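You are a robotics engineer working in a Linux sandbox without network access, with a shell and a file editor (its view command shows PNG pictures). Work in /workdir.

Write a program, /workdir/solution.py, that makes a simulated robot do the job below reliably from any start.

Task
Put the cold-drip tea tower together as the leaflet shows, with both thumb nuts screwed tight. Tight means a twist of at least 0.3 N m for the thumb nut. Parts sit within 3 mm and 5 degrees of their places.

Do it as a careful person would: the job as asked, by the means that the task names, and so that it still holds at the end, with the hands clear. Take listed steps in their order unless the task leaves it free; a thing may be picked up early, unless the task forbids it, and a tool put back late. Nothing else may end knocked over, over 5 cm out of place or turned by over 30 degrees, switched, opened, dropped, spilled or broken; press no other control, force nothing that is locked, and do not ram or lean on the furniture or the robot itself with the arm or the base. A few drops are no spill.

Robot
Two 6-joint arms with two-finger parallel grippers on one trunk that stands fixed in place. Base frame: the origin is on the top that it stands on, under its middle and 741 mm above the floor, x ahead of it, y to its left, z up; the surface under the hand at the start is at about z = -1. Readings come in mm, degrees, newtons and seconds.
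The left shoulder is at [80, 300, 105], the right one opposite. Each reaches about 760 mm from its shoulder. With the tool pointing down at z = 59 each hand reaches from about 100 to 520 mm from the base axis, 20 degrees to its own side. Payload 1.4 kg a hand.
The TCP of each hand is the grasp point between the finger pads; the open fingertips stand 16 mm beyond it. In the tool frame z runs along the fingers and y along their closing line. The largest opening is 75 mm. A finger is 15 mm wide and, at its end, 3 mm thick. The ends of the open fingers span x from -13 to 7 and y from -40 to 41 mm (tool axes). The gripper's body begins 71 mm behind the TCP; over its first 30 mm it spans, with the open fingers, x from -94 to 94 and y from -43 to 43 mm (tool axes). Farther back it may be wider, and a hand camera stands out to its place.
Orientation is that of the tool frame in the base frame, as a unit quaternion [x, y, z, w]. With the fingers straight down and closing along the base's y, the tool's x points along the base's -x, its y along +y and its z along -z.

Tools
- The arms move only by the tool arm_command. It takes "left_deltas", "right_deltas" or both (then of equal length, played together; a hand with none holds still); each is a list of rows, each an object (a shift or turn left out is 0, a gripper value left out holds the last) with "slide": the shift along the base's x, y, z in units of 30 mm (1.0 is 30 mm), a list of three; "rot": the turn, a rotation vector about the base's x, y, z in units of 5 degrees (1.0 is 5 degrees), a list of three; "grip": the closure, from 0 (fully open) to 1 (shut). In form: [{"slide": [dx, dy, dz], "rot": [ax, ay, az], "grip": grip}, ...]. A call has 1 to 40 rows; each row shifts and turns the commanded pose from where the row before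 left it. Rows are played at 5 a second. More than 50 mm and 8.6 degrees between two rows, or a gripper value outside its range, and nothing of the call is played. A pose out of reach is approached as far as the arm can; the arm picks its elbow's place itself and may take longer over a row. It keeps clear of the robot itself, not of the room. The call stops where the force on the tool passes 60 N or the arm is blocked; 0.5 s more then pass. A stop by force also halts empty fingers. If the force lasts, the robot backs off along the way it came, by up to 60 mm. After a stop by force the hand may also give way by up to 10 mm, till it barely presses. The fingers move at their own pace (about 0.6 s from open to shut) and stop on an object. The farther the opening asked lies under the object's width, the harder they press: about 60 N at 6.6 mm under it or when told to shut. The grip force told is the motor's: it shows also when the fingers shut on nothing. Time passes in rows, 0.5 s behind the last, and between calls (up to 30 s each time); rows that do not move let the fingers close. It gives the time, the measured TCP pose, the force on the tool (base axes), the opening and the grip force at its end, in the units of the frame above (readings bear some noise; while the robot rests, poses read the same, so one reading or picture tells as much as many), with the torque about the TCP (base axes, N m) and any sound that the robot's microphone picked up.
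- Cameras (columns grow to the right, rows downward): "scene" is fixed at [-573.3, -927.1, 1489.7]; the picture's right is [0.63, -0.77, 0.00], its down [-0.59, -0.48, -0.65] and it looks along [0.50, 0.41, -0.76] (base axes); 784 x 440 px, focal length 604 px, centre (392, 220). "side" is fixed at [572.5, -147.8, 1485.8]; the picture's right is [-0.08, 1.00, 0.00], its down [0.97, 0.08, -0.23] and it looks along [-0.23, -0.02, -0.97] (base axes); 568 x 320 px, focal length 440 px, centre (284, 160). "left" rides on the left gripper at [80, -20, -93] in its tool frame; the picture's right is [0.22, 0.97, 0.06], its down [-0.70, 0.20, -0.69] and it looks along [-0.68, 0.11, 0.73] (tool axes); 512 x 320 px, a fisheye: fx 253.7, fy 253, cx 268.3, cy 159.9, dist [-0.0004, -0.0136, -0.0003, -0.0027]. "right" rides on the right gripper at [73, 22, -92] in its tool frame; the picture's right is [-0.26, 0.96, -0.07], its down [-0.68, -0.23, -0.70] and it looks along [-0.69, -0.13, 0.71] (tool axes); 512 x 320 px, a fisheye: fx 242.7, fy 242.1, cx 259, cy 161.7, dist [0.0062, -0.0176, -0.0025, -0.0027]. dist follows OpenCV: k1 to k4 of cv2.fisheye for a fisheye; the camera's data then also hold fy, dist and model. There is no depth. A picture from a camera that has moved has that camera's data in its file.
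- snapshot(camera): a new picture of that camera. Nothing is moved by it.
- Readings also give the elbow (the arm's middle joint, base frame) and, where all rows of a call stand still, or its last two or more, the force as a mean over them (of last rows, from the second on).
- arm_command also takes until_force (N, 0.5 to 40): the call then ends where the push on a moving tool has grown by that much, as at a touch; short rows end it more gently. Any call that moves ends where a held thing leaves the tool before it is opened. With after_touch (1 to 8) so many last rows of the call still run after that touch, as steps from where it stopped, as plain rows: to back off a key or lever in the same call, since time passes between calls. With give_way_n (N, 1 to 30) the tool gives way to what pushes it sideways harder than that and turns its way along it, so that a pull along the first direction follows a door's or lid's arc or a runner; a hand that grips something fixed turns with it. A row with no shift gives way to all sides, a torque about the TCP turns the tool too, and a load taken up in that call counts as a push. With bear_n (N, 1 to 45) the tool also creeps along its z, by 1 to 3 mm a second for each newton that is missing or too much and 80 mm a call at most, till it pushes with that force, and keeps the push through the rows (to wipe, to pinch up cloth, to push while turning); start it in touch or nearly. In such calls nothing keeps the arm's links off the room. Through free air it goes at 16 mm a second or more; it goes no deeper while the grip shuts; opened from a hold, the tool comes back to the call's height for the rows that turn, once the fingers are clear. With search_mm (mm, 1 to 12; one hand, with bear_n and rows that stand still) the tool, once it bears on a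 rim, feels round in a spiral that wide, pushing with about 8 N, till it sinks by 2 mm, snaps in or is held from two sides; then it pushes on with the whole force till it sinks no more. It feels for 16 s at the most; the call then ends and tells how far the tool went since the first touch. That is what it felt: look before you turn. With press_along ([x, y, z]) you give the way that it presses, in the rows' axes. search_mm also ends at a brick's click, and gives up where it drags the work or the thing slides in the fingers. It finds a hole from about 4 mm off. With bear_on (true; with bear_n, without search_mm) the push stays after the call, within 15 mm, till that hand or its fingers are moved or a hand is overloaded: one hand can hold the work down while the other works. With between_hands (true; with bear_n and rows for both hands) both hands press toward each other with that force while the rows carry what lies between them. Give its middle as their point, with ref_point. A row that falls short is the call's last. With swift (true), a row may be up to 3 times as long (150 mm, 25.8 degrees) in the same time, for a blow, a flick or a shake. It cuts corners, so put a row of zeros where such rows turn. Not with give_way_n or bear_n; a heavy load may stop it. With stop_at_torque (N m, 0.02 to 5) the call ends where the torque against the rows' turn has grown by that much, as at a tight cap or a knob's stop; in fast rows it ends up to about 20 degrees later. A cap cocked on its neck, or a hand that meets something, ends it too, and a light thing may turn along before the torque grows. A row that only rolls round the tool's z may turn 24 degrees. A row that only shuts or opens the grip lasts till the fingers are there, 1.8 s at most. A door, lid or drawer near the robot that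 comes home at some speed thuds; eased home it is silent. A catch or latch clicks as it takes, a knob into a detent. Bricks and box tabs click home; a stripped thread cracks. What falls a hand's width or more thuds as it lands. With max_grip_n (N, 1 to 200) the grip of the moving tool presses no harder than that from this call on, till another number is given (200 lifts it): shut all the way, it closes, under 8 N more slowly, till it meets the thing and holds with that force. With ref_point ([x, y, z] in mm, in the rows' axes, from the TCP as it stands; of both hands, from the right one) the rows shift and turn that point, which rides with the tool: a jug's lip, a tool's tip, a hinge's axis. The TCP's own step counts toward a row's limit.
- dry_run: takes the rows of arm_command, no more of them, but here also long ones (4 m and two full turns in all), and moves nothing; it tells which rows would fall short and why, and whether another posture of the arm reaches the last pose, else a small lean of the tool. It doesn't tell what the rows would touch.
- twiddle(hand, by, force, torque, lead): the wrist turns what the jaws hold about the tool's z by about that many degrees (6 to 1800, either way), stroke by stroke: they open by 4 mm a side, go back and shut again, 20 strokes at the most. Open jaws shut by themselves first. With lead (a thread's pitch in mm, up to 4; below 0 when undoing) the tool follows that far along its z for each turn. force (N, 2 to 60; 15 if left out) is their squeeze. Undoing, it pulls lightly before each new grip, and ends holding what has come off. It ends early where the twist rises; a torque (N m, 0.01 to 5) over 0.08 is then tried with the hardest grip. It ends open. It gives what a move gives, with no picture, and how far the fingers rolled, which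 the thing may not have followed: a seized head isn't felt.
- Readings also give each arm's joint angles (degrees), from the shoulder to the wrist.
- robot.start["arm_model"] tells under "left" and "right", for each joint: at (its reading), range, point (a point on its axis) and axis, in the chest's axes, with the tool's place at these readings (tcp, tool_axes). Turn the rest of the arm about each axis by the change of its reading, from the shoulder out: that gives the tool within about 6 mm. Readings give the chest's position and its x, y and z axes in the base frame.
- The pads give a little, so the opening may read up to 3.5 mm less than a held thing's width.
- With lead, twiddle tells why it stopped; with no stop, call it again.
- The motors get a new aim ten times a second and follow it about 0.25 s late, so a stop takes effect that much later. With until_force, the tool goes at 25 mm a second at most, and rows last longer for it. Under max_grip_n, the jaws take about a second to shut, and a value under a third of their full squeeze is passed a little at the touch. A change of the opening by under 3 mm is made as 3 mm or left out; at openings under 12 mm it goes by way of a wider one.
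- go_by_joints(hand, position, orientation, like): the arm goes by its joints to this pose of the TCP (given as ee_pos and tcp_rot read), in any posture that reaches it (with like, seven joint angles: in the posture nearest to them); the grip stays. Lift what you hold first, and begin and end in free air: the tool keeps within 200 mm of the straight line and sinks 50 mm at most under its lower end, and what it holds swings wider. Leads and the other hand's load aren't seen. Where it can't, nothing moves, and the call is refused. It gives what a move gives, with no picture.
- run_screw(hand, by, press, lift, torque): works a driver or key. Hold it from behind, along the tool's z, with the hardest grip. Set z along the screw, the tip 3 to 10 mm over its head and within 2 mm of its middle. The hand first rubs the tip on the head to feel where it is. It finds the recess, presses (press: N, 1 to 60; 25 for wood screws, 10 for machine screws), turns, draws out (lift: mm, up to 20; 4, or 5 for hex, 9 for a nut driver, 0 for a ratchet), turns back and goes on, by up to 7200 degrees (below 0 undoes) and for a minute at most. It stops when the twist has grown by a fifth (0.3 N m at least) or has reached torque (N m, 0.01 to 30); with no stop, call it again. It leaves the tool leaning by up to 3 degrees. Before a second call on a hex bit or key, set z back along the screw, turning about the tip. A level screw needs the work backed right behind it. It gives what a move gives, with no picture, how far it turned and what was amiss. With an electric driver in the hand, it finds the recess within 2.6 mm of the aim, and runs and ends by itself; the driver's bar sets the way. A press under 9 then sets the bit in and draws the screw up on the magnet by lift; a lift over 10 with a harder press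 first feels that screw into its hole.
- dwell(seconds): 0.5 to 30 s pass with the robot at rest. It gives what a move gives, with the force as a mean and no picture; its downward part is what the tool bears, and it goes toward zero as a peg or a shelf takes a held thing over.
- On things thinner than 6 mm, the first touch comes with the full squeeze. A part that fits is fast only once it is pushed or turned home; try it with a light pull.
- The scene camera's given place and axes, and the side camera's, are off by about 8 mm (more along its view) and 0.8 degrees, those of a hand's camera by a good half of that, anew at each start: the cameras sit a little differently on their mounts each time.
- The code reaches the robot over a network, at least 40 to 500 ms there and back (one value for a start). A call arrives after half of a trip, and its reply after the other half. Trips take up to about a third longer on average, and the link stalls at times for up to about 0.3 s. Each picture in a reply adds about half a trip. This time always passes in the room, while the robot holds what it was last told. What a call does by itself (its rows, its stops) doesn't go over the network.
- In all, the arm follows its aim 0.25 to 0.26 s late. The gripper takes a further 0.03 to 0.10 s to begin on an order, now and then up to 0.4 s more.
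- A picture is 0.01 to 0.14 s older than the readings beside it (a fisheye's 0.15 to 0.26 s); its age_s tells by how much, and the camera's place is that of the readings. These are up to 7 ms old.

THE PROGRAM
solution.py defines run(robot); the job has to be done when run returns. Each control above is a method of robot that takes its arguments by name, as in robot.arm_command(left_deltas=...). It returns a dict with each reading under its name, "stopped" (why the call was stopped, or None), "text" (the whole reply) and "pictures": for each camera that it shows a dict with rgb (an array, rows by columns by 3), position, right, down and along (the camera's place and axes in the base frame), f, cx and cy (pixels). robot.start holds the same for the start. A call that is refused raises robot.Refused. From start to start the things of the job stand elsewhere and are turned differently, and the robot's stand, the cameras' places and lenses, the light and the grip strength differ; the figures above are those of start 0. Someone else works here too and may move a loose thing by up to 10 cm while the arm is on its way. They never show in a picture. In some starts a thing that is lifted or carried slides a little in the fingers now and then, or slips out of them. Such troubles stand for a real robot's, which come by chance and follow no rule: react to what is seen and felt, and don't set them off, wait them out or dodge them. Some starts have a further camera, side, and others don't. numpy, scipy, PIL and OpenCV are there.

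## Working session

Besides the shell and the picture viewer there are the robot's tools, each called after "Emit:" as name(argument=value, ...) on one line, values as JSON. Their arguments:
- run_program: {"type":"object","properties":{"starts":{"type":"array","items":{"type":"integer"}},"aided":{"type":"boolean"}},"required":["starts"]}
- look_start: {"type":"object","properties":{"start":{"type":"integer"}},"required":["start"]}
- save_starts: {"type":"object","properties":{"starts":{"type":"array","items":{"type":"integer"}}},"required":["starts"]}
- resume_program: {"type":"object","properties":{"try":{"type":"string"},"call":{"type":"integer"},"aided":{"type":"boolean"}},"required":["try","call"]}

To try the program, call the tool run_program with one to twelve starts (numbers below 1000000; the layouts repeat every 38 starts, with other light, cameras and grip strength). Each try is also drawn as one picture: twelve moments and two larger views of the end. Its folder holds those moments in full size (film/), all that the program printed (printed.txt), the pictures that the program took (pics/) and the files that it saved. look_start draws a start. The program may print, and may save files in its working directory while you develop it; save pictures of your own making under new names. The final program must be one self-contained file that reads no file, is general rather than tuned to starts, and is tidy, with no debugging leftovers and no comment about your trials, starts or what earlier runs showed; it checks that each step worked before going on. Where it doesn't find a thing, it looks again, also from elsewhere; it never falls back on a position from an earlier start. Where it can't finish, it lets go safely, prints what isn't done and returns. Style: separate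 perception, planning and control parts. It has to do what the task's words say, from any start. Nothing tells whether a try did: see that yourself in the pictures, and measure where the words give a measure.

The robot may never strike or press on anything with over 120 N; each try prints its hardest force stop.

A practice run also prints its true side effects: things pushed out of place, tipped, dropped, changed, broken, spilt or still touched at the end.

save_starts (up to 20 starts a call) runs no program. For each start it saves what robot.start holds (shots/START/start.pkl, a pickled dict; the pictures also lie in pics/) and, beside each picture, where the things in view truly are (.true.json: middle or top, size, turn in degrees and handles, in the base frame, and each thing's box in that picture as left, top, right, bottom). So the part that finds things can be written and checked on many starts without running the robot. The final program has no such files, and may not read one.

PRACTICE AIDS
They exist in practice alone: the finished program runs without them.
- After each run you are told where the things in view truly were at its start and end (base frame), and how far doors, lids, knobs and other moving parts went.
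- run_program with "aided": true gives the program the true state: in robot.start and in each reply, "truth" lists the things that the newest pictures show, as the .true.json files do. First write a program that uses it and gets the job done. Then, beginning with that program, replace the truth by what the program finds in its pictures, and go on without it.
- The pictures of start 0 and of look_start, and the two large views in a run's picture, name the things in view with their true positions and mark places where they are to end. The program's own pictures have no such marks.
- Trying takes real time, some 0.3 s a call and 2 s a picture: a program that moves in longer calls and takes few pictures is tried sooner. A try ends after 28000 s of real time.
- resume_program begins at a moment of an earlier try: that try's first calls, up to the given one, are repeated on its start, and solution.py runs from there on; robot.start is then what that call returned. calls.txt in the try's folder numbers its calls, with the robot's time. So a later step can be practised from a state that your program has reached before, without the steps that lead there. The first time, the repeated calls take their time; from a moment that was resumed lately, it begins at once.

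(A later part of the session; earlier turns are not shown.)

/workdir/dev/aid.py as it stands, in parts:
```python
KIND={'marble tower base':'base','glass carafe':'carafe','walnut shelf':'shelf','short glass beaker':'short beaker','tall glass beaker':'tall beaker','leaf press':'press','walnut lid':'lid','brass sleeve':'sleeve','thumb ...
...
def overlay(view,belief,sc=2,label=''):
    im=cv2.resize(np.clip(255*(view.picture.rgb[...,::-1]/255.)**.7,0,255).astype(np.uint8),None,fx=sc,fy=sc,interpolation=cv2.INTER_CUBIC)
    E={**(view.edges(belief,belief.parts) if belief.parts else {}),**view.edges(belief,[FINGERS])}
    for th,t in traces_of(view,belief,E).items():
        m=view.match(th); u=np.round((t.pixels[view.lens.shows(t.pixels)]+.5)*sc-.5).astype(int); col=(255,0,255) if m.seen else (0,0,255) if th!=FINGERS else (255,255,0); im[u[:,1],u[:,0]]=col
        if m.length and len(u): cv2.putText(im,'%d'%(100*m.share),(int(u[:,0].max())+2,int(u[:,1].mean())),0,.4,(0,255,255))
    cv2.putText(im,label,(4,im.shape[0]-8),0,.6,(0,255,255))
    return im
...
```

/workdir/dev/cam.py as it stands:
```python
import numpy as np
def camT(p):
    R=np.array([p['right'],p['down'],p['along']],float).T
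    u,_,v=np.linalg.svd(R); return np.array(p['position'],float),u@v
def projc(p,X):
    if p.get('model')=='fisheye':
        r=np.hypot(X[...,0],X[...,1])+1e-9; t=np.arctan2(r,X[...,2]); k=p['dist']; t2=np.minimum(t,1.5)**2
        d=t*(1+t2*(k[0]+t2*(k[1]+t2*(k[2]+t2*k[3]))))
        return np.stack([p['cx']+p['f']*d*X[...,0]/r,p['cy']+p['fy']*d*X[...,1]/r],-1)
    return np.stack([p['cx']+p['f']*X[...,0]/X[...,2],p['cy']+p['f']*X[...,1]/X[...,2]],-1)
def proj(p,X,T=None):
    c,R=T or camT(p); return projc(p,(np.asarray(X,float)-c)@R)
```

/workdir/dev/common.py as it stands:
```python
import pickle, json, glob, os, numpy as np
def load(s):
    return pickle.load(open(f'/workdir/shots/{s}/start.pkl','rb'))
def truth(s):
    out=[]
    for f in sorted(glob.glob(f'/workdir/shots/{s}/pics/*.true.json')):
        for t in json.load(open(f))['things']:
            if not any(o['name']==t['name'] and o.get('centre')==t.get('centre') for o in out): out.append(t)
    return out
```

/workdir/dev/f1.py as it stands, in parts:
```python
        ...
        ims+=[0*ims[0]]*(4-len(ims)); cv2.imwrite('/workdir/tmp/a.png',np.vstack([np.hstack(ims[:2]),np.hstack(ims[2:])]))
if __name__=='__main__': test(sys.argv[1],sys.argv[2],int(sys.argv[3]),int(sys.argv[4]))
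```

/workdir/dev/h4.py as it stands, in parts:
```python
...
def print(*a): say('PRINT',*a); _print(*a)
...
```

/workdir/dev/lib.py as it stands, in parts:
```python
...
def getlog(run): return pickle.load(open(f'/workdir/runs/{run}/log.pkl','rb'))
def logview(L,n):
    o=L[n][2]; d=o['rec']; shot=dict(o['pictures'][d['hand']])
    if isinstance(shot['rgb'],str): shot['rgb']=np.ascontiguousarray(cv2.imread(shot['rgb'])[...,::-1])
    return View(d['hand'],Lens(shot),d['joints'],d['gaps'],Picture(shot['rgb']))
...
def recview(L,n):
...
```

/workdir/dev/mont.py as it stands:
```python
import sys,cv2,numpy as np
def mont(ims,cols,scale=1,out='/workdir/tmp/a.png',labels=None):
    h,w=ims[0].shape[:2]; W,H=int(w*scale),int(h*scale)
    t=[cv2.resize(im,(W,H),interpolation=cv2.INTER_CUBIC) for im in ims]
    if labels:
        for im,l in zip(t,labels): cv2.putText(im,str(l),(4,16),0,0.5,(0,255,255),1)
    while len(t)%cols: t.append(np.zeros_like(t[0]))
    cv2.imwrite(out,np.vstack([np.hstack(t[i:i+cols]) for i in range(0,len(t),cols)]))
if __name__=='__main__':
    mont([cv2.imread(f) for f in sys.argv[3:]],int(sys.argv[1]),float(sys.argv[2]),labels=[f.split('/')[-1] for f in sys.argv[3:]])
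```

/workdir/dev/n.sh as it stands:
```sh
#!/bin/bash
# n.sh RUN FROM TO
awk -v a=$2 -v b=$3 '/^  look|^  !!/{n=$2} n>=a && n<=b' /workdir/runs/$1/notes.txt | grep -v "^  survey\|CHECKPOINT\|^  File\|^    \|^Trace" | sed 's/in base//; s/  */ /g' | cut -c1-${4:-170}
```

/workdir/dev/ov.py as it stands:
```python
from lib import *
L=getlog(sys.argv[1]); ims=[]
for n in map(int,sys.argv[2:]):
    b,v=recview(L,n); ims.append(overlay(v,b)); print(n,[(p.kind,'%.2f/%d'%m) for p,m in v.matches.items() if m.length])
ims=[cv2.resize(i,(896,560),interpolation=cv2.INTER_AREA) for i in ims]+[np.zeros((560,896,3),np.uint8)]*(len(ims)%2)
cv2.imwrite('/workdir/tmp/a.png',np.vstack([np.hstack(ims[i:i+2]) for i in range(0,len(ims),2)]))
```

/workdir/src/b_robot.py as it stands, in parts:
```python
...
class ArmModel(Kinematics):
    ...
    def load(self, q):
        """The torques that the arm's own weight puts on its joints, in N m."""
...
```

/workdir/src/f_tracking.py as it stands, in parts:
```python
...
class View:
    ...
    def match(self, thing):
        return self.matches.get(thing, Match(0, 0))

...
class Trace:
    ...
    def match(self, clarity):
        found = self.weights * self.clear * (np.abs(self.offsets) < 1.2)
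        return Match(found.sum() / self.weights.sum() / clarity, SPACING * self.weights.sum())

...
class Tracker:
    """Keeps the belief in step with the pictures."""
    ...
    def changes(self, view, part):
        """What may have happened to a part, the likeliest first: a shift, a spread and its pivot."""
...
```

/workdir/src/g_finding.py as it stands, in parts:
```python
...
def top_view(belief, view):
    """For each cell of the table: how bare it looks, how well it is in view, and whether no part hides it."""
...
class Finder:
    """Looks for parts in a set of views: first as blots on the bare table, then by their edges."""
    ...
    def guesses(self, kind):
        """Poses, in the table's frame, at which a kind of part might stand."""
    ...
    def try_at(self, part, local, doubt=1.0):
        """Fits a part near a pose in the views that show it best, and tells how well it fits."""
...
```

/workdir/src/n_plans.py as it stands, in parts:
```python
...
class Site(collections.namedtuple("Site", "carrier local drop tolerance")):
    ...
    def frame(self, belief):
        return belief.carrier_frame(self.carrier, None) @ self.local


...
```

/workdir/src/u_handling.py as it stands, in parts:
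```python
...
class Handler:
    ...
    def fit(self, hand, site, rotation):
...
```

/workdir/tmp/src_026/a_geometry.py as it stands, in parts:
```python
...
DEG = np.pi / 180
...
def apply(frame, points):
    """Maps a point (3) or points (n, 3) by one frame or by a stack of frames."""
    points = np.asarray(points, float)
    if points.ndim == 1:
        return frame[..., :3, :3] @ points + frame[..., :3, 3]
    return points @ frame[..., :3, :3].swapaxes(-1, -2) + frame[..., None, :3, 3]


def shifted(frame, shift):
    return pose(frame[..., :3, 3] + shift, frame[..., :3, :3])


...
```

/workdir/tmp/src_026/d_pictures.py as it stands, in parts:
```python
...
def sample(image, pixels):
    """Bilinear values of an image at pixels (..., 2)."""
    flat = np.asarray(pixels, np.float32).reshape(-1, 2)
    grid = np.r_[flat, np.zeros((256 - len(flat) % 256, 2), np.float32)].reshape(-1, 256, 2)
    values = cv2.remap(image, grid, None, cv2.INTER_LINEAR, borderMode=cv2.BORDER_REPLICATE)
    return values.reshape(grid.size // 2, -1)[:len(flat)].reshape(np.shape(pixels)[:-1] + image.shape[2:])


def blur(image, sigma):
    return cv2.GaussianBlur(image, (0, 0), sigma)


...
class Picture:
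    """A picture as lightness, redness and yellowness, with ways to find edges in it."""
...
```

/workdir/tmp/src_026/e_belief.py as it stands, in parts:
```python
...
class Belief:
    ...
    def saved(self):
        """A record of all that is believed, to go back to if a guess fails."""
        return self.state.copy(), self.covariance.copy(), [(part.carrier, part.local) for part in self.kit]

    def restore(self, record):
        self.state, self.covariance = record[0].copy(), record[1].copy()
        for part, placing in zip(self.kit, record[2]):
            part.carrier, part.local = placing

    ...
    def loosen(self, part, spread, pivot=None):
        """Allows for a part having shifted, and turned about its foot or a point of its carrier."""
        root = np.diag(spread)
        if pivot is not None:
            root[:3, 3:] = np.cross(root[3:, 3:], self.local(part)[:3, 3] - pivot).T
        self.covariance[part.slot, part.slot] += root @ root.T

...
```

```bash
cd /workdir && sed -n '40,62p' runs/027_start14/notes.txt | sed 's/  */ /g' | cut -c1-150; sed -n '64,104p' runs/027_start20/notes.txt | sed 's/  */ /g' | cut -c1-150
```

```text
STEP lower shelf t277 cpu69
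 look 93 l t286 gap33.6 [ 1.1 -0.1 -0.2] | shelf 99%/468 [174.0 276.9 0.0] lean 0.0 err[1.8 1.7 0.3]
 look 96 l t290 gap33.6 [-0.8 -0.9 1.8] | shelf 106%/768 [173.7 276.5 0.0] lean 0.0 err[1.7 1.2 0.3]
 look 98 l t293 gap33.6 [-2.7 -2.4 -0.3] | shelf 100%/782 [173.6 276.4 -0.0] lean 0.0 err[1.8 1.0 0.3]
DROPPED [([203.0, 479.0, 0.0], 0), ([406.0, 493.0, 0.0], 0)]
PRINT lower shelf: the shelf is not where it was
 look 106 l t306 gap0.0 [ 1.1 0.2 -0.3] | base 117% err[1.2 0.5 1.2]
 look 108 l t310 gap0.0 [-0.1 1.5 -1.7] | base 98% err[1.2 0.4 1.2]
 look 110 l t314 gap0.0 [ 0.9 -1.8 -0.5] 
 look 112 l t321 gap0.0 [-1.2 -4.7 -3.2] | base 109% err[1.3 0.4 1.2]
 look 114 l t327 gap0.0 [3.5 2.1 2.7] | base 106% err[1.2 0.4 1.2]
 look 116 l t333 gap0.0 [-4.6 -1.4 -2.3] 
 look 118 l t341 gap0.0 [2.3 1.3 1.7] | base 102% err[1.1 0.5 1.2]
 look 120 l t350 gap0.0 [-0.4 1.5 -1.7] | base 109% err[1.1 0.4 1.2]
 look 122 l t355 gap0.0 [-1.4 -1.8 -2.3] | base 114% err[1.1 0.5 1.2]
 look 124 l t368 gap0.0 [ 0.3 -0.5 2.8] | base 106% err[1.1 0.5 1.2]
 look 126 l t378 gap0.0 [ 1.5 -0.4 1.3] | base 103% err[1.1 0.5 1.2]
 look 128 l t382 gap0.0 [-3.2 5.6 -2.0] 
 look 131 r t394 gap75.0 [-0.9 -0.5 1.8] | base 101% err[1.1 0.6 1.1]
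 look 133 r t397 gap75.0 [ 1.0 -0.7 -3.5] | base 110% err[1.1 0.6 1.1]
 look 135 r t404 gap75.0 [2.6 2.3 1.3] | base 97% err[1.1 0.6 1.1]
PRINT Giving up: the shelf is nowhere to be seen
PRINT Not done: lower shelf, short beaker, leaf press, first sleeve, second sleeve, upper shelf, first thumb nut, second thumb nut, tall beaker, lid
STEP short beaker t378 cpu80
 look 146 r t392 gap70.1 [1.9 2.7 1.4] | short beaker 133%/153 [194.4 11.3 0.1] lean 0.0 err[1.4 1.0 0.4] | base 112% err[1.0 2.4 0.3]
 look 148 r t398 gap70.1 [-2.5 -4.1 -4.9] | nut 111%/86 [234.5 115.7 0.1] lean 0.0 err[ 1.5 0.9 -0.2] | base 87% err[1.1 2.3 0.3]
 look 151 r t409 gap70.1 [-4.6 -6.4 -0.7] | short beaker 118%/521 [193.8 11.2 0.1] lean 0.0 err[0.8 0.7 0.3] | base 108% err[1.0 2.1 0.2]
 look 153 r t412 gap70.1 [-4.9 -7.5 0.1] | short beaker 95%/570 [193.6 10.8 0.2] lean 0.0 err[0.6 0.4 0.3] | base 109% err[1.0 2.1 0.2]
DROPPED [([380.0, 243.0, 44.0], 34)]
PRINT short beaker: the short beaker is not where it was
 look 164 l t437 gap29.5 [1.8 0.4 2.3] | base 93% err[1.0 2.0 0.2]
 look 166 l t446 gap29.5 [ 2.2 -1.0 1.1] | base 96% err[1.0 2.0 0.2]
 look 168 l t450 gap29.5 [4.6 0.2 2.9] | base 105% err[1.0 2.0 0.2]
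 look 170 l t458 gap29.5 [-5.1 -1.6 -2.3] | base 90% err[1.1 2.0 0.2]
 look 172 l t478 gap29.5 [ 5.1 -1.9 0.8] | base 86% err[1.0 2.0 0.2]
 look 174 l t482 gap29.5 [ 0.5 -5.2 0.4] | base 106% err[1.0 2.0 0.2]
 look 176 l t490 gap29.5 [ 1.9 -1.8 2.0] | base 98% err[1.1 2.0 0.2]
 look 179 r t502 gap2.0 [ 0.9 -1.7 0.0] | base 103% err[1.1 2.0 0.1]
 look 181 r t505 gap2.0 [-3.6 -6.1 -3.3] | base 100% err[1.1 2.0 0.1]
 look 183 r t508 gap2.0 [-0.4 -0.2 -1.8] 
 look 186 r t528 gap2.0 [ 1.3 -1.1 -0.4] 
 look 188 r t535 gap2.0 [1.6 1.6 0.5] | base 102% err[1.1 2.0 0.1]
 look 190 r t539 gap2.0 [-7.9 -2.2 -4.4] | base 96% err[1.1 2.0 0.1]
 look 193 l t552 gap29.5 [-2.2 0.4 0.6] | base 114% err[1.1 2.1 0.1]
 look 195 l t555 gap29.5 [-2.8 -2.7 -2.2] | base 107% err[1.1 2.1 0.0]
 look 197 l t559 gap29.5 [2.0 1.4 2.5] | base 108% err[1.1 2.2 0.0]
PRINT short beaker: the short beaker cannot be brought within reach
 look 200 l t594 gap29.5 [-6.1 0.0 -0.9] | base 102% err[1.1 2.2 0.0]
 look 202 l t598 gap29.5 [0.7 0.4 2.2] | base 109% err[1.1 2.2 0.1]
 look 204 l t607 gap29.5 [-3.9 -4.3 -1.2] | base 97% err[1.1 2.2 0.1]
 look 206 l t621 gap29.5 [-0.2 1.6 2.0] | base 107% err[1.1 2.2 0.1]
 look 208 l t625 gap29.5 [-1.9 0.9 -2.9] | base 82% err[1.1 2.2 0.0]
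 look 210 l t631 gap29.5 [-0.6 -1.9 -2.6] 
 look 212 l t641 gap29.5 [-4.0 -0.2 -0.4] | base 107% err[1.1 2.2 0.0]
 look 214 l t650 gap29.5 [ 0.3 -2.9 2.0] | base 107% err[1.1 2.2 0.0]
 look 216 l t656 gap29.5 [-0.7 1.9 -2.6] | base 83% err[1.1 2.2 0.0]
 look 218 l t661 gap29.5 [ 1.3 -2.4 2.6] | base 114% err[1.1 2.2 0.0]
 look 220 l t684 gap29.5 [0.9 0.7 1.8] | base 106% err[1.2 2.2 0.0]
 look 222 l t691 gap29.5 [-0.2 -1.5 2.0] 
 look 224 l t700 gap29.5 [-5.9 -2.4 -1.8] | base 98% err[1.1 2.2 0.0]
 look 227 r t711 gap2.0 [-0.1 -1.2 0.5] 
 look 229 r t718 gap2.0 [6.2 3.1 1.1] | base 107% err[ 1.1 2.2 -0.0]
 look 231 r t726 gap2.0 [ 3.3 -0.6 -0.4] | base 113% err[ 1.1 2.2 -0.0]
PRINT Giving up: the short beaker is nowhere to be seen
```

```bash
cd /workdir/dev && cat > f2.py <<'E'
from lib import *
run,kind,n0,n1=sys.argv[1],sys.argv[2],int(sys.argv[3]),int(sys.argv[4])
L=getlog(run); N=[i for i in range(n0,n1+1) if 'rec' in L[i][2]]
b,_=recview(L,N[-1]); cks=[pickle.load(open(f,'rb')) for f in glob.glob(f'/workdir/runs/{run}/ck_*.pkl')]; b.covariance=max([c for c in cks if c['n']<=n1],key=lambda c:c['n'])['cov']
print([(p.kind,b.frame(p)[:2,3].round() if p.located else None) for p in b.kit])
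print({(t['name'],tuple(t['centre']),t['yaw']) for n in N for t in L[n][2]['truth'] if t['name'] in KIND})
P=[p for p in b.kit if p.kind==kind]; part=([p for p in P if not p.located]+P)[0]; part.carrier=None
V=[logview(L,n) for n in N]; F=Finder(Tracker(b),V); rec=b.saved()
for g in F.guesses(kind): print(g[:2,3],np.arctan2(g[1,0],g[0,0])/DEG,F.try_at(part,g)); b.restore(rec)
m=np.uint8(255*F.bare.clip(0,1))[260:400,20:200]; ims=[cv2.cvtColor(cv2.resize(m,(768,480)),cv2.COLOR_GRAY2BGR)]+[cv2.resize(overlay(V[i],b),(768,480),interpolation=cv2.INTER_AREA) for i in range(3)]
cv2.imwrite('/workdir/tmp/a.png',np.vstack([np.hstack(ims[:2]),np.hstack(ims[2:])]))
E
python f2.py 027_start14 shelf 106 110
```

```text
[('base', array([358., 173.])), ('shelf', array([205., 481.])), ('shelf', None), ('board', array([148., 658.])), ('sleeve', array([112., 633.])), ('sleeve', array([171., 659.])), ('lid', array([ 367., -197.])), ('tall beaker', array([360.,  48.])), ('short beaker', array([211., 307.])), ('press', array([37., 97.])), ('carafe', array([357., 174.])), ('nut', array([334., 341.])), ('nut', array([354., 299.]))]
{('marble tower base', (357.0, 173.0, 111.0), -157.0), ('walnut shelf', (203.0, 479.0, 0.0), -15.0), ('leaf press', (37.0, 96.0, 26.0), 101.0), ('thumb nut', (334.0, 340.0, 5.0), -88.0), ('thumb nut', (353.0, 299.0, 5.0), 79.0), ('glass carafe', (357.0, 174.0, 53.0), 138.0), ('walnut lid', (368.0, -199.0, 9.0), -9.0), ('short glass beaker', (210.0, 306.0, 26.0), -145.0), ('brass sleeve', (169.0, 658.0, 44.0), -160.0), ('brass sleeve', (111.0, 631.0, 44.0), 84.0), ('tall glass beaker', (360.0, 47.0, 40.0), -7.0), ('peg board', (146.0, 656.0, 8.0), -65.0), ('walnut shelf', (406.0, 493.0, 0.0), -101.0)}
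[572. 212.] 3.999999999999907 0.05682452447452856
[612. 104.] 0.0 0.26728513180443486
```

View /workdir/tmp/a.png

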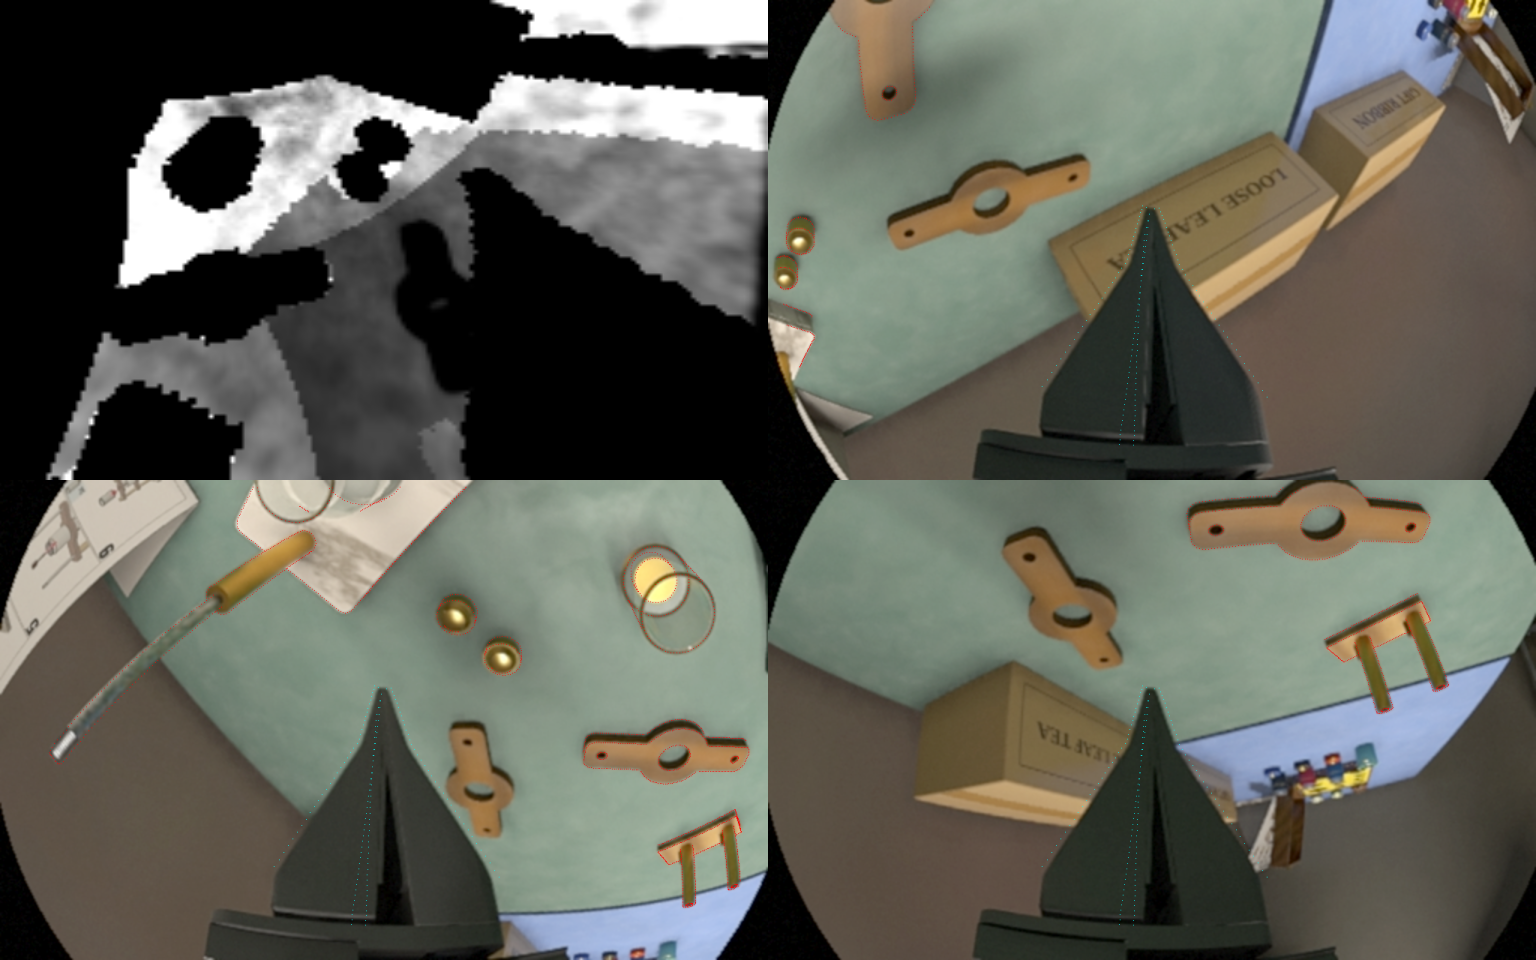

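```bash
cd /workdir && sed -n '55,114p' src/d_pictures.py; cat src/h_terrain.py
```

```text
        self.rgb = rgb
        self.light = blur((rgb / np.float32(255)) ** self.GAMMA, 0.6)
        smooth = blur(self.colour_of(self.light), 0.7)
        dx, dy = (cv2.Sobel(smooth, -1, i, 1 - i, scale=1 / 8) for i in (1, 0))
        xx, yy, xy = (dx * dx).sum(2), (dy * dy).sum(2), (dx * dy).sum(2)
        self.grain = max(float(np.sqrt(np.percentile((xx + yy)[:, 60:-60], 35))), 0.003)
        self.lines = np.dstack([xx - yy, 2 * xy]) / (xx + yy + (2.5 * self.grain + 0.012) ** 2)[..., None]

    def smooth_lines(self, width):
        """The field of edge directions (as doubled angles), blurred over some pixels."""
        return blur(self.lines, width)

    def colour_of(self, light):
        return np.log(light ** (1 / self.GAMMA) + 0.16) @ self.MIX.T

    def bareness(self, grey, free):
        """How much each pixel looks like a green or blue table top (about 1), given pixels that are grey."""
        colour = np.log(blur(self.rgb / np.float32(255), 1.0) + 0.02) @ self.MIX.T
        grey = sample(colour, grey)
        colour -= np.median(grey[grey[:, 0] >= np.median(grey[:, 0])], 0)
        green = -colour[..., 1] - 1.5 * np.maximum(np.abs(colour[..., 2]) - 0.12, 0)
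        table = sample(green, free)
        usual = np.median(np.r_[table[table > 0.17], np.full(200, 0.35)])
        bare = np.maximum((green / usual - 0.3) / 0.6, np.minimum((-colour[..., 2] - 0.3) / 0.15, 1))
        return np.float32(np.clip(bare, 0, 2) * (self.rgb[..., :2].max(2) < 225))

    def find_edges(self, pixels, normals, widths, reach):
        """Offsets along the normals to the likeliest edges nearby, and how clear these are.

        An edge with a width is a wire, which shows as two opposite steps.  Edges are
        chosen by their colour contrast and placed in linear light, where blur does
        not shift them.
        """
        steps = np.arange(-np.ceil(reach) - 3, np.ceil(reach) + 3.1, 0.5)
        across, wire = normals[:, None, ::-1] * [1, -1], widths[:, None] > 0
        half = wire * np.maximum(widths[:, None] / 2, 1)
        spots = pixels[:, None] + np.array([steps - half, steps + half])[..., None] * normals[:, None]
        light = sum(sample(self.light, spots + k * across) for k in (-1.3, 0, 1.3)) / 3

        def response(profiles):
            first, second = (profiles[:, :, 4:] - profiles[:, :, :-4]) / 4
            second = np.where(wire[..., None], -second, second)
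            return first + second, first - second

        steps, rows = steps[2:-2], np.arange(len(pixels))[:, None]
        change, lopsided = response(self.colour_of(light))
        golden = wire * 0.25 * (change[..., 1] + change[..., 2])
        strength = np.maximum(norm(change) - 0.6 * norm(lopsided) + golden, 0)
        merit = (np.sqrt(strength) * np.exp(-0.7 * (steps / reach) ** 2)
                 * (strength == ndimage.maximum_filter1d(strength, 3)))
        best = merit[:, 3:-3].argmax(1)[:, None] + 3
        height = (strength * (merit > 0))[rows, best][:, 0]
        wanted = change[rows, best] @ self.MIX / (light.mean(0)[rows, best + 2] + 0.005)
        signal = (response(light)[0] * wanted).sum(2)
        best = best + signal[rows, best + np.arange(-2, 3)].argmax(1)[:, None] - 2
        left, middle, right = signal[rows, best + np.arange(-1, 2)].T
        fine = 0.25 * (left - right) / np.minimum(left - 2 * middle + right, -1e-9)
        clear = height ** 3 / (height ** 3 + (2.5 * self.grain + 0.006) ** 3)
        return steps[best[:, 0]] + np.clip(fine, -0.3, 0.3), clear * np.where(np.abs(fine) < 0.3, 1, 0.3)


# =============================================================================
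# Perception: where other things may stand
# =============================================================================

ROBOT_GROUND = (ARM_PLATES | (CELLS[..., 0] < 20) | (norm(CELLS) < 90)
                | np.any([norm(CELLS - Kinematics(hand).foot) < 115 for hand in HANDS], 0))


def depth_in(region):
    """How far each cell lies inside a region."""
    return CELL * ndimage.distance_transform_edt(region) if not region.all() else np.full(region.shape, 999.0)


class Heap:
    """A region of the table in which things may stand: up to one height at its rim, another inside."""

    SLOPE = 2.2

    def __init__(self, region, rim, top):
        region = region & ~ROBOT_GROUND
        self.side, self.rim, self.top = np.float32(depth_in(~region) - depth_in(region)), rim, top

    def distance(self, points):
        side, z = at_cells(self.side, points), points[..., 2]
        return np.max([side, (z - self.rim + self.SLOPE * side) / np.hypot(1, self.SLOPE), z - self.top], 0)


def unknown_room():
    return Heap(True, 260, 295)


def measured_room(finder, least_radius):
    """Whatever covers the table and is neither a part nor narrower than a disc of some radius."""
    covered = ((finder.bare < 0.4) | (finder.cover < 0.05)) & (finder.apart > 12) & ~ROBOT_GROUND
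    cores = depth_in(covered) > least_radius
    return Heap(covered & (depth_in(~cores) < 1.5 * least_radius), 150, 295)
```

```bash
cd /workdir/dev && cat > f3.py <<'E'
from lib import *
_b=Picture.bareness
def bb(self,grey,free):
    colour = np.log(blur(self.rgb / np.float32(255), 1.0) + 0.02) @ self.MIX.T
    g = sample(colour, grey); ref=np.median(g[g[:, 0] >= np.median(g[:, 0])], 0); t=sample(colour,free)
    print(len(grey),'ref',ref,'table pct',np.percentile(-t[:,1]+ref[1],[50,75,90]), np.median(t[-t[:,1]>np.percentile(-t[:,1],70)],0)); return _b(self,grey,free)
Picture.bareness=bb
L=getlog(sys.argv[1]); N=[i for i in range(int(sys.argv[2]),int(sys.argv[3])) if 'rec' in L[i][2]]
for n in N:
    b,v=recview(L,n); print(n,v.hand,'%.0f'%v.gaps[v.hand],end=' '); top_view(b,v)
E
python f3.py 027_start14 1 135; grep -n "MIX =" -A2 ../src/d_pictures.py
```

```text
6 left 75 1089 ref [-1.23  0.07  0.11] table pct [-0.1   0.32  0.36] [-0.77 -0.28  0.08]
8 left 75 1085 ref [-1.84  0.05  0.13] table pct [0.22 0.31 0.33] [-0.68 -0.28  0.08]
10 left 75 1086 ref [-1.34  0.06  0.11] table pct [0.04 0.32 0.35] [-0.74 -0.27  0.08]
12 left 75 1086 ref [-1.49  0.07  0.11] table pct [-0.17  0.3   0.35] [-0.81 -0.26  0.08]
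14 left 75 1086 ref [-1.84  0.02  0.12] table pct [-0.17  0.27  0.31] [-0.66 -0.27  0.08]
16 left 75 1086 ref [-1.16  0.07  0.11] table pct [-0.02  0.32  0.35] [-0.63 -0.28  0.08]
19 right 75 1313 ref [-1.26  0.07  0.1 ] table pct [0.01 0.3  0.33] [-0.65 -0.25  0.09]
21 right 75 1319 ref [-1.22  0.07  0.1 ] table pct [-0.02  0.28  0.32] [-0.64 -0.24  0.09]
23 right 75 1320 ref [-1.18  0.09  0.11] table pct [0.02 0.06 0.32] [-0.66 -0.17  0.09]
25 right 75 1322 ref [-1.41  0.07  0.11] table pct [-0.05  0.04  0.31] [-0.7  -0.22  0.09]
27 right 75 1322 ref [-1.49  0.07  0.1 ] table pct [-0.04  0.3   0.33] [-0.77 -0.24  0.09]
29 right 75 1322 ref [-1.18  0.07  0.1 ] table pct [0.02 0.32 0.35] [-0.69 -0.26  0.09]
31 right 75 1322 ref [-1.46  0.07  0.1 ] table pct [0.14 0.32 0.35] [-0.78 -0.26  0.09]
34 left 75 1087 ref [-2.37 -0.07  0.21] table pct [0.19 0.22 0.25] [-0.76 -0.31  0.07]
36 left 75 1085 ref [-1.44  0.07  0.11] table pct [0.32 0.34 0.36] [-0.59 -0.29  0.07]
38 left 75 1084 ref [-1.45  0.07  0.12] table pct [0.26 0.33 0.36] [-0.69 -0.28  0.08]
42 left 59 1011 ref [-1.98 -0.01  0.15] table pct [-0.17 -0.1  -0.01] [-0.57  0.03  0.14]
45 left 59 1011 ref [-2.08 -0.02  0.16] table pct [-0.14  0.08  0.28] [-0.72 -0.29  0.09]
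47 left 59 1011 ref [-2.01 -0.02  0.15] table pct [-0.13  0.19  0.28] [-0.69 -0.29  0.08]
57 left 0 822 ref [-1.29  0.06  0.11] table pct [0.29 0.33 0.36] [-0.71 -0.29  0.08]
59 left 0 822 ref [-2.64 -0.36  0.12] table pct [-0.12 -0.08 -0.05] [-0.7  -0.3   0.08]
62 right 75 1325 ref [-1.18  0.06  0.11] table pct [0.28 0.32 0.34] [-0.55 -0.27  0.09]
64 right 75 1323 ref [-1.56  0.07  0.18] table pct [0.28 0.34 0.37] [-0.72 -0.29  0.09]
68 left 58 1005 ref [-2.01  0.    0.16] table pct [-0.15 -0.1   0.  ] [-0.52  0.05  0.14]
71 left 58 1006 ref [-2.1  -0.03  0.16] table pct [-0.14  0.01  0.28] [-0.74 -0.29  0.08]
73 left 58 1006 ref [-2.03 -0.02  0.16] table pct [-0.13  0.16  0.29] [-0.7  -0.29  0.08]
77 left 40 914 ref [-2.16 -0.13  0.16] table pct [-0.25 -0.19 -0.11] [-0.78  0.03  0.14]
79 left 40 914 ref [-2.07 -0.09  0.17] table pct [-0.28 -0.1   0.19] [-0.87 -0.15  0.11]
82 left 40 914 ref [-1.99 -0.03  0.18] table pct [-0.23 -0.06  0.2 ] [-0.81 -0.06  0.12]
85 left 40 914 ref [-2.01 -0.03  0.18] table pct [-0.24 -0.06  0.2 ] [-0.82 -0.06  0.13]
87 left 40 914 ref [-2.07 -0.01  0.2 ] table pct [-0.22 -0.05  0.19] [-0.91 -0.02  0.14]
90 left 52 984 ref [-2.07 -0.06  0.16] table pct [-0.31 -0.16  0.19] [-0.87 -0.07  0.13]
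93 left 34 877 ref [-2.28 -0.21  0.21] table pct [-0.09  0.07  0.11] [-0.83 -0.31  0.08]
96 left 34 876 ref [-2.41 -0.27  0.23] table pct [-0.01  0.02  0.05] [-0.91 -0.31  0.08]
98 left 34 876 ref [-2.46 -0.29  0.23] table pct [-0.04 -0.    0.02] [-0.9  -0.3   0.08]
106 left 0 825 ref [-2.31 -0.29  0.01] table pct [-0.43  0.01  0.04] [-0.79 -0.31  0.08]
108 left 0 824 ref [-2.02 -0.05  0.14] table pct [0.18 0.24 0.27] [-0.82 -0.31  0.08]
110 left 0 825 ref [-2.33 -0.29  0.18] table pct [-0.26  0.    0.03] [-0.85 -0.31  0.08]
112 left 0 824 ref [-2.51 -0.46  0.04] table pct [-0.2  -0.16 -0.13] [-0.76 -0.32  0.08]
114 left 0 824 ref [-1.66  0.06  0.13] table pct [0.29 0.34 0.37] [-0.87 -0.3   0.08]
116 left 0 825 ref [-2.47 -0.37  0.1 ] table pct [-0.11 -0.07 -0.04] [-0.87 -0.32  0.08]
118 left 0 825 ref [-1.83 -0.02  0.15] table pct [0.23 0.27 0.3 ] [-0.79 -0.31  0.08]
120 left 0 825 ref [-1.05  0.08  0.11] table pct [0.29 0.36 0.39] [-0.79 -0.31  0.08]
122 left 0 825 ref [-1.49  0.05  0.1 ] table pct [0.29 0.34 0.36] [-0.7  -0.3   0.07]
124 left 0 824 ref [-1.23  0.05  0.11] table pct [0.29 0.33 0.36] [-0.68 -0.3   0.08]
126 left 0 824 ref [-1.47  0.06  0.12] table pct [0.19 0.31 0.34] [-0.69 -0.27  0.08]
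128 left 0 824 ref [-1.61  0.06  0.11] table pct [0.32 0.35 0.38] [-0.77 -0.31  0.08]
131 right 75 1323 ref [-1.37  0.08  0.11] table pct [0.27 0.32 0.35] [-0.73 -0.26  0.09]
133 right 75 1323 ref [-1.44  0.07  0.12] table pct [0.29 0.33 0.35] [-0.71 -0.27  0.09]
52:    MIX = np.array([[0.35, 0.45, 0.2], [1.8, -1.8, 0], [0.55, 0.55, -1.1]], np.float32)
53-
54-    def __init__(self, rgb):
```

```bash
cd /workdir/dev && cat ed.py && sed -n '1,50p' ../src/d_pictures.py && ./n.sh 027_start5 50 75 && cat q2.py | head -30
```

```text
def sub(p,*pairs):
    p='/workdir/'+p; s=open(p).read()
    for a,b in pairs:
        assert a in s,(p,a); s=s.replace(a,b)
    open(p,'w').write(s)
def cut(p,a,b,new):
    p='/workdir/'+p; s=open(p).read(); i=s.index(a); j=s.index(b,i) if b else len(s); open(p,'w').write(s[:i]+new+s[j:])


# =============================================================================
# Perception: pictures and their edges
# =============================================================================

def sample(image, pixels):
    """Bilinear values of an image at pixels (..., 2)."""
    flat = np.asarray(pixels, np.float32).reshape(-1, 2)
    grid = np.r_[flat, np.zeros((256 - len(flat) % 256, 2), np.float32)].reshape(-1, 256, 2)
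    values = cv2.remap(image, grid, None, cv2.INTER_LINEAR, borderMode=cv2.BORDER_REPLICATE)
    return values.reshape(grid.size // 2, -1)[:len(flat)].reshape(np.shape(pixels)[:-1] + image.shape[2:])


def blur(image, sigma):
    return cv2.GaussianBlur(image, (0, 0), sigma)


class Lens:
    """The fisheye lens of a hand camera."""

    def __init__(self, picture):
        self.focal = np.array([picture["f"], picture["fy"]])
        self.centre = np.array([picture["cx"], picture["cy"]]) - 0.5
        self.dist = np.array(picture["dist"], float)
        self.size = np.array(picture["rgb"].shape[1::-1])

    def bend(self, angle):
        s, k = np.minimum(angle, 1.3) ** 2, self.dist
        return angle * (1 + s * (k[0] + s * (k[1] + s * (k[2] + s * k[3]))))

    def project(self, points):
        side = norm(points[..., :2]) + 1e-9
        stretch = self.bend(np.arctan2(side, points[..., 2])) / side
        return self.centre + self.focal * points[..., :2] * stretch[..., None]

    def rays(self, pixels):
        flat = (pixels - self.centre) / self.focal
        angles = np.linspace(0, 1.6, 400)
        angle = np.interp(norm(flat), self.bend(angles), angles)[..., None]
        return np.concatenate([unit(flat) * np.sin(angle), np.cos(angle)], -1)

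    def shows(self, pixels, margin=4):
        inside = ((pixels >= margin) & (pixels <= self.size - 1 - margin)).all(-1)
        return inside & (norm((pixels - self.centre) / self.focal) < 1.02 - margin / 250)


class Picture:
    """A picture as lightness, redness and yellowness, with ways to find edges in it."""

 look 51 r t172 gap58.1 [ 0.5 -1.6 2.2] | carafe 94%/194 [-126.9 -229.3 -0.0] lean 0.0 err[ 2.4 -0.5 -0.0] | base 79% err[ 1.5 -1.5 0.3]
 look 53 r t175 gap58.1 [ 2.8 -3.2 0.7] | carafe 98%/218 [-127.1 -229.1 -0.0] lean 0.0 err[ 2.1 -0.5 0.1] | base 80% err[ 1.5 -1.4 0.4]
 look 60 r t185 gap39.6 [-2.6 3.2 -4.4] | carafe 94%/193 [-126.3 -227.7 90.0] lean 0.6 err[ 3.6 -0.5 -0.2] | base 87% err[ 1.4 -1.4 0.4]
 look 63 r t205 gap39.4 [-2.2 0.2 1.8] | carafe 98%/199 [-1.2 -6.9 60.0] lean 3.9 err[ 9.4 -4.8 2.9] tilt4 | base 103% err[ 1.4 -1.4 0.5]
 look 67 r t211 gap39.4 [ 0.1 -2.4 -3.4] | carafe 104%/199 [-0.6 0.1 26.2] lean 0.7 err[10.4 -4.4 1.4] tilt7 | base 104% err[ 1.4 -1.4 0.5]
 look 69 r t213 gap39.4 [0.8 1.8 6.4] | carafe 112%/200 [ 3.6 -8.6 22.9] lean 2.2 err[ 9.6 -4.4 2.2] tilt6 | base 105% err[ 1.3 -1.3 0.5]
 look 74 r t218 gap39.4 [-0.1 3.2 -0.7] | carafe 105%/200 [-1.3 0.6 26.4] lean 0.4 err[10.6 -4.1 1.6] tilt8 | base 103% err[ 1.4 -1.3 0.5]
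from lib import *
L=getlog(sys.argv[1]); h=sys.argv[2]; K=Kinematics(h); ref=None
for n in range(int(sys.argv[3]),int(sys.argv[4])):
    name,k,o=L[n]
    if name!='arm_command': print(n,name); continue
    T=rpose(o,h); q=K.solve(T)[0]; qc=K.solve(o['cmd'])[0]
    if ref is None: ref=q; print(q/DEG)
    print(n,len(k[h+'_deltas']),'read',T[:3,3].round(1),'cmd',o['cmd'][:3,3].round(1),'q',(q-ref)/DEG,'qc',(qc-ref)/DEG,o[h+'_wrist_force'])
```

```bash
cd /workdir/dev && cat > t9.py <<'E'
from lib import *
def hyp(run,n,L=None,show=True):
    L=L or getlog(run); b,v=recview(L,n); part=[p for p in b.kit if p.carrier==v.hand][0]; T=Tracker(b); rec=b.saved(); out=[]
    tt=[t for t in L[n][2]['truth'] if KIND.get(t['name'])==part.kind]; tb=[t for t in L[n][2]['truth'] if KIND.get(t['name'])=='base']
    for shift,spread,pivot in T.changes(v,part):
        b.restore(rec); part.local=shifted(part.local,shift); b.loosen(part,spread,pivot); T.fit(v,[part]); F=b.frame(part,v.joints); c=apply(F,part.shape.middle*b.scale)
        e=min([c-t['centre'] for t in tt],key=norm) if tt else np.zeros(3); out.append((v.match(part),e))
        if show: print(shift,'%.2f/%d'%v.match(part),e)
    return out
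if __name__=='__main__':
    for n in sys.argv[2:]: print(n); hyp(sys.argv[1],int(n))
E
python t9.py 027_start5 60 63 67 74; python ov.py 027_start5 60 63 >/dev/null
```

```text
60
0 0.95/193 [ 3.62 -0.53 -0.19]
[ 0. -0.  0.] 1.19/193 [ 4.03 -0.35  0.83]
[ 6.1  -0.    5.17] 1.15/196 [-0.2  -3.89  0.35]
[12.21 -0.   10.34] 1.12/202 [ 4.29 -0.21  0.83]
[18.31 -0.   15.52] 0.40/189 [  3.61  -0.52 -24.18]
[24.41 -0.   20.69] 0.29/156 [  3.61  -0.52 -32.18]
0 1.19/192 [ 4.16 -0.24  0.85]
63
0 0.98/199 [ 9.38 -4.77  2.94]
[ 0. -0.  0.] 0.96/202 [10.3  -5.15  3.02]
[ 6.03 -0.    5.26] 1.00/202 [10.37 -5.17  3.  ]
[12.06 -0.   10.51] 1.01/201 [10.21 -5.1   2.99]
[18.09 -0.   15.77] 1.01/204 [10.24 -5.11  2.94]
[24.12 -0.   21.02] 0.31/158 [  9.45  -4.51 -29.05]
0 1.02/203 [10.23 -5.11  2.99]
67
0 1.05/201 [10.38 -4.39  1.41]
[ 0. -0.  0.] 1.06/202 [ 9.29 -3.59  0.43]
[ 5.72 -0.    5.58] 1.02/202 [10.26 -4.3   1.36]
[11.44 -0.   11.17] 1.02/205 [10.24 -4.3   1.38]
[17.16 -0.   16.75] 1.01/207 [10.32 -4.33  1.36]
[22.88 -0.   22.33] 0.36/161 [ 10.77  -3.06 -30.49]
0 1.04/203 [ 8.88 -3.46  0.49]
74
0 1.07/201 [10.58 -4.09  1.62]
[ 0. -0.  0.] 1.14/197 [ 3.28 -1.51  1.63]
[ 5.72 -0.    5.58] 1.05/202 [10.   -3.86  1.62]
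[11.43 -0.   11.16] 1.05/206 [ 9.98 -3.86  1.58]
[17.15 -0.   16.74] 0.47/159 [ 10.93  -2.85 -22.31]
[22.87 -0.   22.32] 0.35/162 [ 11.04  -2.44 -30.29]
0 1.04/197 [ 4.09 -1.46  1.56]
```

View /workdir/tmp/a.png

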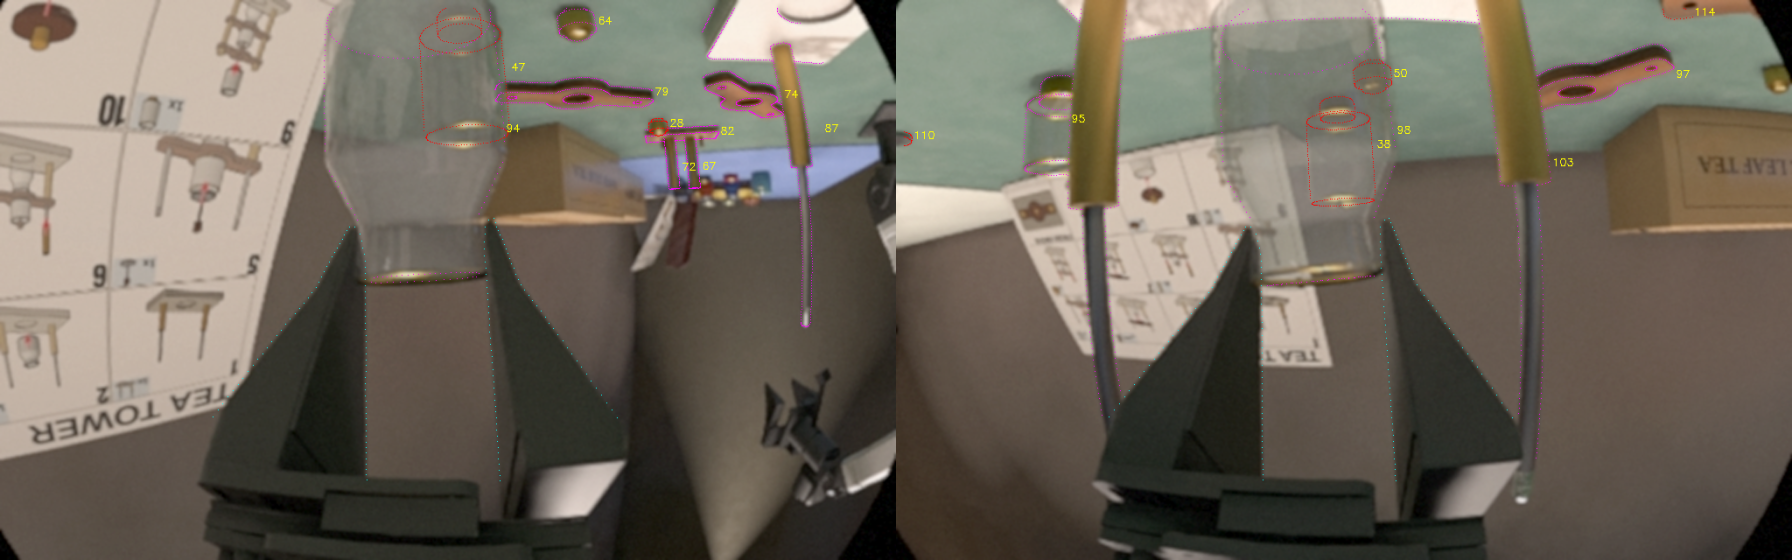

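```bash
cd /workdir/dev && grep -n "pick\|PRINT\|STEP" ../runs/027_start7/notes.txt | cut -c1-120; grep -n "pick\|PRINT\|STEP" ../runs/027_start18/notes.txt | head -40| cut -c1-120; grep -B3 "cannot be put" ../runs/027_start7/notes.txt | sed 's/  */ /g' | cut -c1-150
```

```text
21:STEP carafe t156 cpu38
22:pick right tilt 55 cost 1.4 
33:STEP lower shelf t240 cpu44
34:pick right tilt 30 cost 2.2 
39:PRINT lower shelf: the shelf cannot be put in place as it is held
44:pick right tilt 30 cost 2.1 
49:PRINT lower shelf: the shelf cannot be put in place as it is held
54:pick right tilt 30 cost 2.5 
59:PRINT lower shelf: the shelf cannot be put in place as it is held
64:pick right tilt 30 cost 2.2 
69:PRINT lower shelf: the shelf cannot be put in place as it is held
74:pick right tilt 30 cost 2.6 
87:STEP short beaker t452 cpu59
88:pick right tilt 50 cost 1.5 
99:STEP leaf press t500 cpu63
100:pick right tilt 30 cost 1.0 
111:STEP first sleeve t552 cpu67
112:pick left tilt 50 cost 1.5 
125:STEP second sleeve t616 cpu72
126:pick right tilt 50 cost 1.6 
140:STEP upper shelf t690 cpu79
141:pick right tilt 30 cost 2.5 
152:STEP first thumb nut t738 cpu81
153:pick right tilt 35 cost 1.8 
226:STEP second thumb nut t1192 cpu102
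227:pick right tilt 45 cost 2.7 
300:STEP tall beaker t1647 cpu117
301:pick right tilt 35 cost 1.6 
314:STEP lid t1711 cpu124
315:pick right tilt 45 cost 1.8 
325:PRINT The tower is complete.
19:STEP carafe t143 cpu38
24:PRINT carafe: the carafe is not where it was
28:pick right tilt 40 cost 1.3 
38:STEP lower shelf t283 cpu59
39:pick left tilt 25 cost 2.1 
55:STEP short beaker t362 cpu65
60:PRINT short beaker: the short beaker is not where it was
64:pick left tilt 25 cost 1.4 
75:STEP leaf press t486 cpu107
80:PRINT leaf press: the press is not where it was
84:PRINT leaf press: the leaf press cannot be brought within reach
88:PRINT leaf press: the leaf press cannot be brought within reach
92:PRINT leaf press: the leaf press cannot be brought within reach
96:PRINT leaf press: the leaf press cannot be brought within reach
100:pick right tilt 23 cost 6.2 to table
109:pick right tilt -17 cost 4.4 
114:PRINT leaf press: the press cannot be put in place as it is held
119:pick right tilt -27 cost 3.4 
133:STEP first sleeve t877 cpu354
148:STEP second sleeve t951 cpu358
154:PRINT second sleeve: the sleeve cannot be put in place as it is held
159:pick left tilt 35 cost 1.7 
187:STEP upper shelf t1114 cpu378
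188:pick left tilt 25 cost 2.0 
201:STEP first thumb nut t1179 cpu384
206:PRINT first thumb nut: the nut is not where it was
214:PRINT first thumb nut: the nut is not where it was
218:pick left tilt 1 cost 3.3 
246:PRINT first thumb nut: the nut does not go in
262:PRINT first thumb nut: the nut sticks above its seat
278:PRINT first thumb nut: the nut sticks above its seat
294:PRINT first thumb nut: the nut sticks above its seat
310:PRINT first thumb nut: the nut sticks above its seat
311:PRINT Giving up: the nut sticks above its seat
327:PRINT While clearing the hands: the nut sticks above its seat
328:PRINT Not done: first thumb nut, second thumb nut, tall beaker, lid
 look 77 r t254 gap33.0 [-2.9 -4.4 -1.3] | shelf 108%/781 [123.6 168.8 -0.1] lean 0.0 err[ 0.2 0.6 -0.0] | base 107% err[ 0.8 0.3 -0.0]
 look 79 r t258 gap33.0 [-2.1 -4.6 0.0] | shelf 101%/751 [123.6 168.8 -0.1] lean 0.0 err[ 0.3 0.7 -0.0]
 look 82 r t264 gap20.2 [-0.1 0.2 -4.0] | shelf 104%/699 [122.8 169.7 86.9] lean 0.4 err[0.2 0.2 0.1]
PRINT lower shelf: the shelf cannot be put in place as it is held
--
 look 98 r t301 gap33.3 [-0.3 1.6 2.5] | shelf 103%/787 [-268.1 -343.6 -0.1] lean 0.0 err[ 0.4 -0.0 -0.0]
 look 100 r t304 gap33.3 [0.2 1.0 1.4] | shelf 99%/752 [-268.0 -343.8 -0.1] lean 0.0 err[ 0.6 -0.2 -0.1]
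 look 103 r t310 gap20.2 [-1.2 1.1 -3.4] | shelf 88%/697 [-268.8 -344.7 90.7] lean 0.2 err[ 0.2 -0.2 -0.3]
PRINT lower shelf: the shelf cannot be put in place as it is held
--
 look 118 r t336 gap33.1 [-0.3 1.2 2.0] | shelf 105%/780 [-269.0 -343.4 -0.1] lean 0.0 err[ 0.5 -0.2 -0.1]
 look 120 r t339 gap33.1 [0.8 2.2 1.9] | shelf 100%/762 [-269.1 -343.0 -0.1] lean 0.0 err[ 0.3 0.1 -0.1]
 look 123 r t345 gap20.2 [ 0.1 -1.3 -2.8] | shelf 91%/685 [-269.4 -344.4 89.8] lean 0.5 err[ 0.5 -0.2 -0.2]
PRINT lower shelf: the shelf cannot be put in place as it is held
--
 look 138 r t370 gap33.1 [1.6 0.3 1.5] | shelf 106%/791 [-268.9 -343.4 -0.1] lean 0.0 err[ 0.6 -0.1 -0.0]
 look 140 r t374 gap33.1 [-0.3 0.3 2.2] | shelf 100%/751 [-269.0 -343.2 -0.1] lean 0.0 err[ 0.4 -0.0 -0.1]
 look 143 r t380 gap20.3 [ 0.5 -0.4 -3.3] | shelf 91%/684 [-269.9 -345.5 88.5] lean 0.5 err[ 0.5 -0.4 -0.4]
PRINT lower shelf: the shelf cannot be put in place as it is held
```

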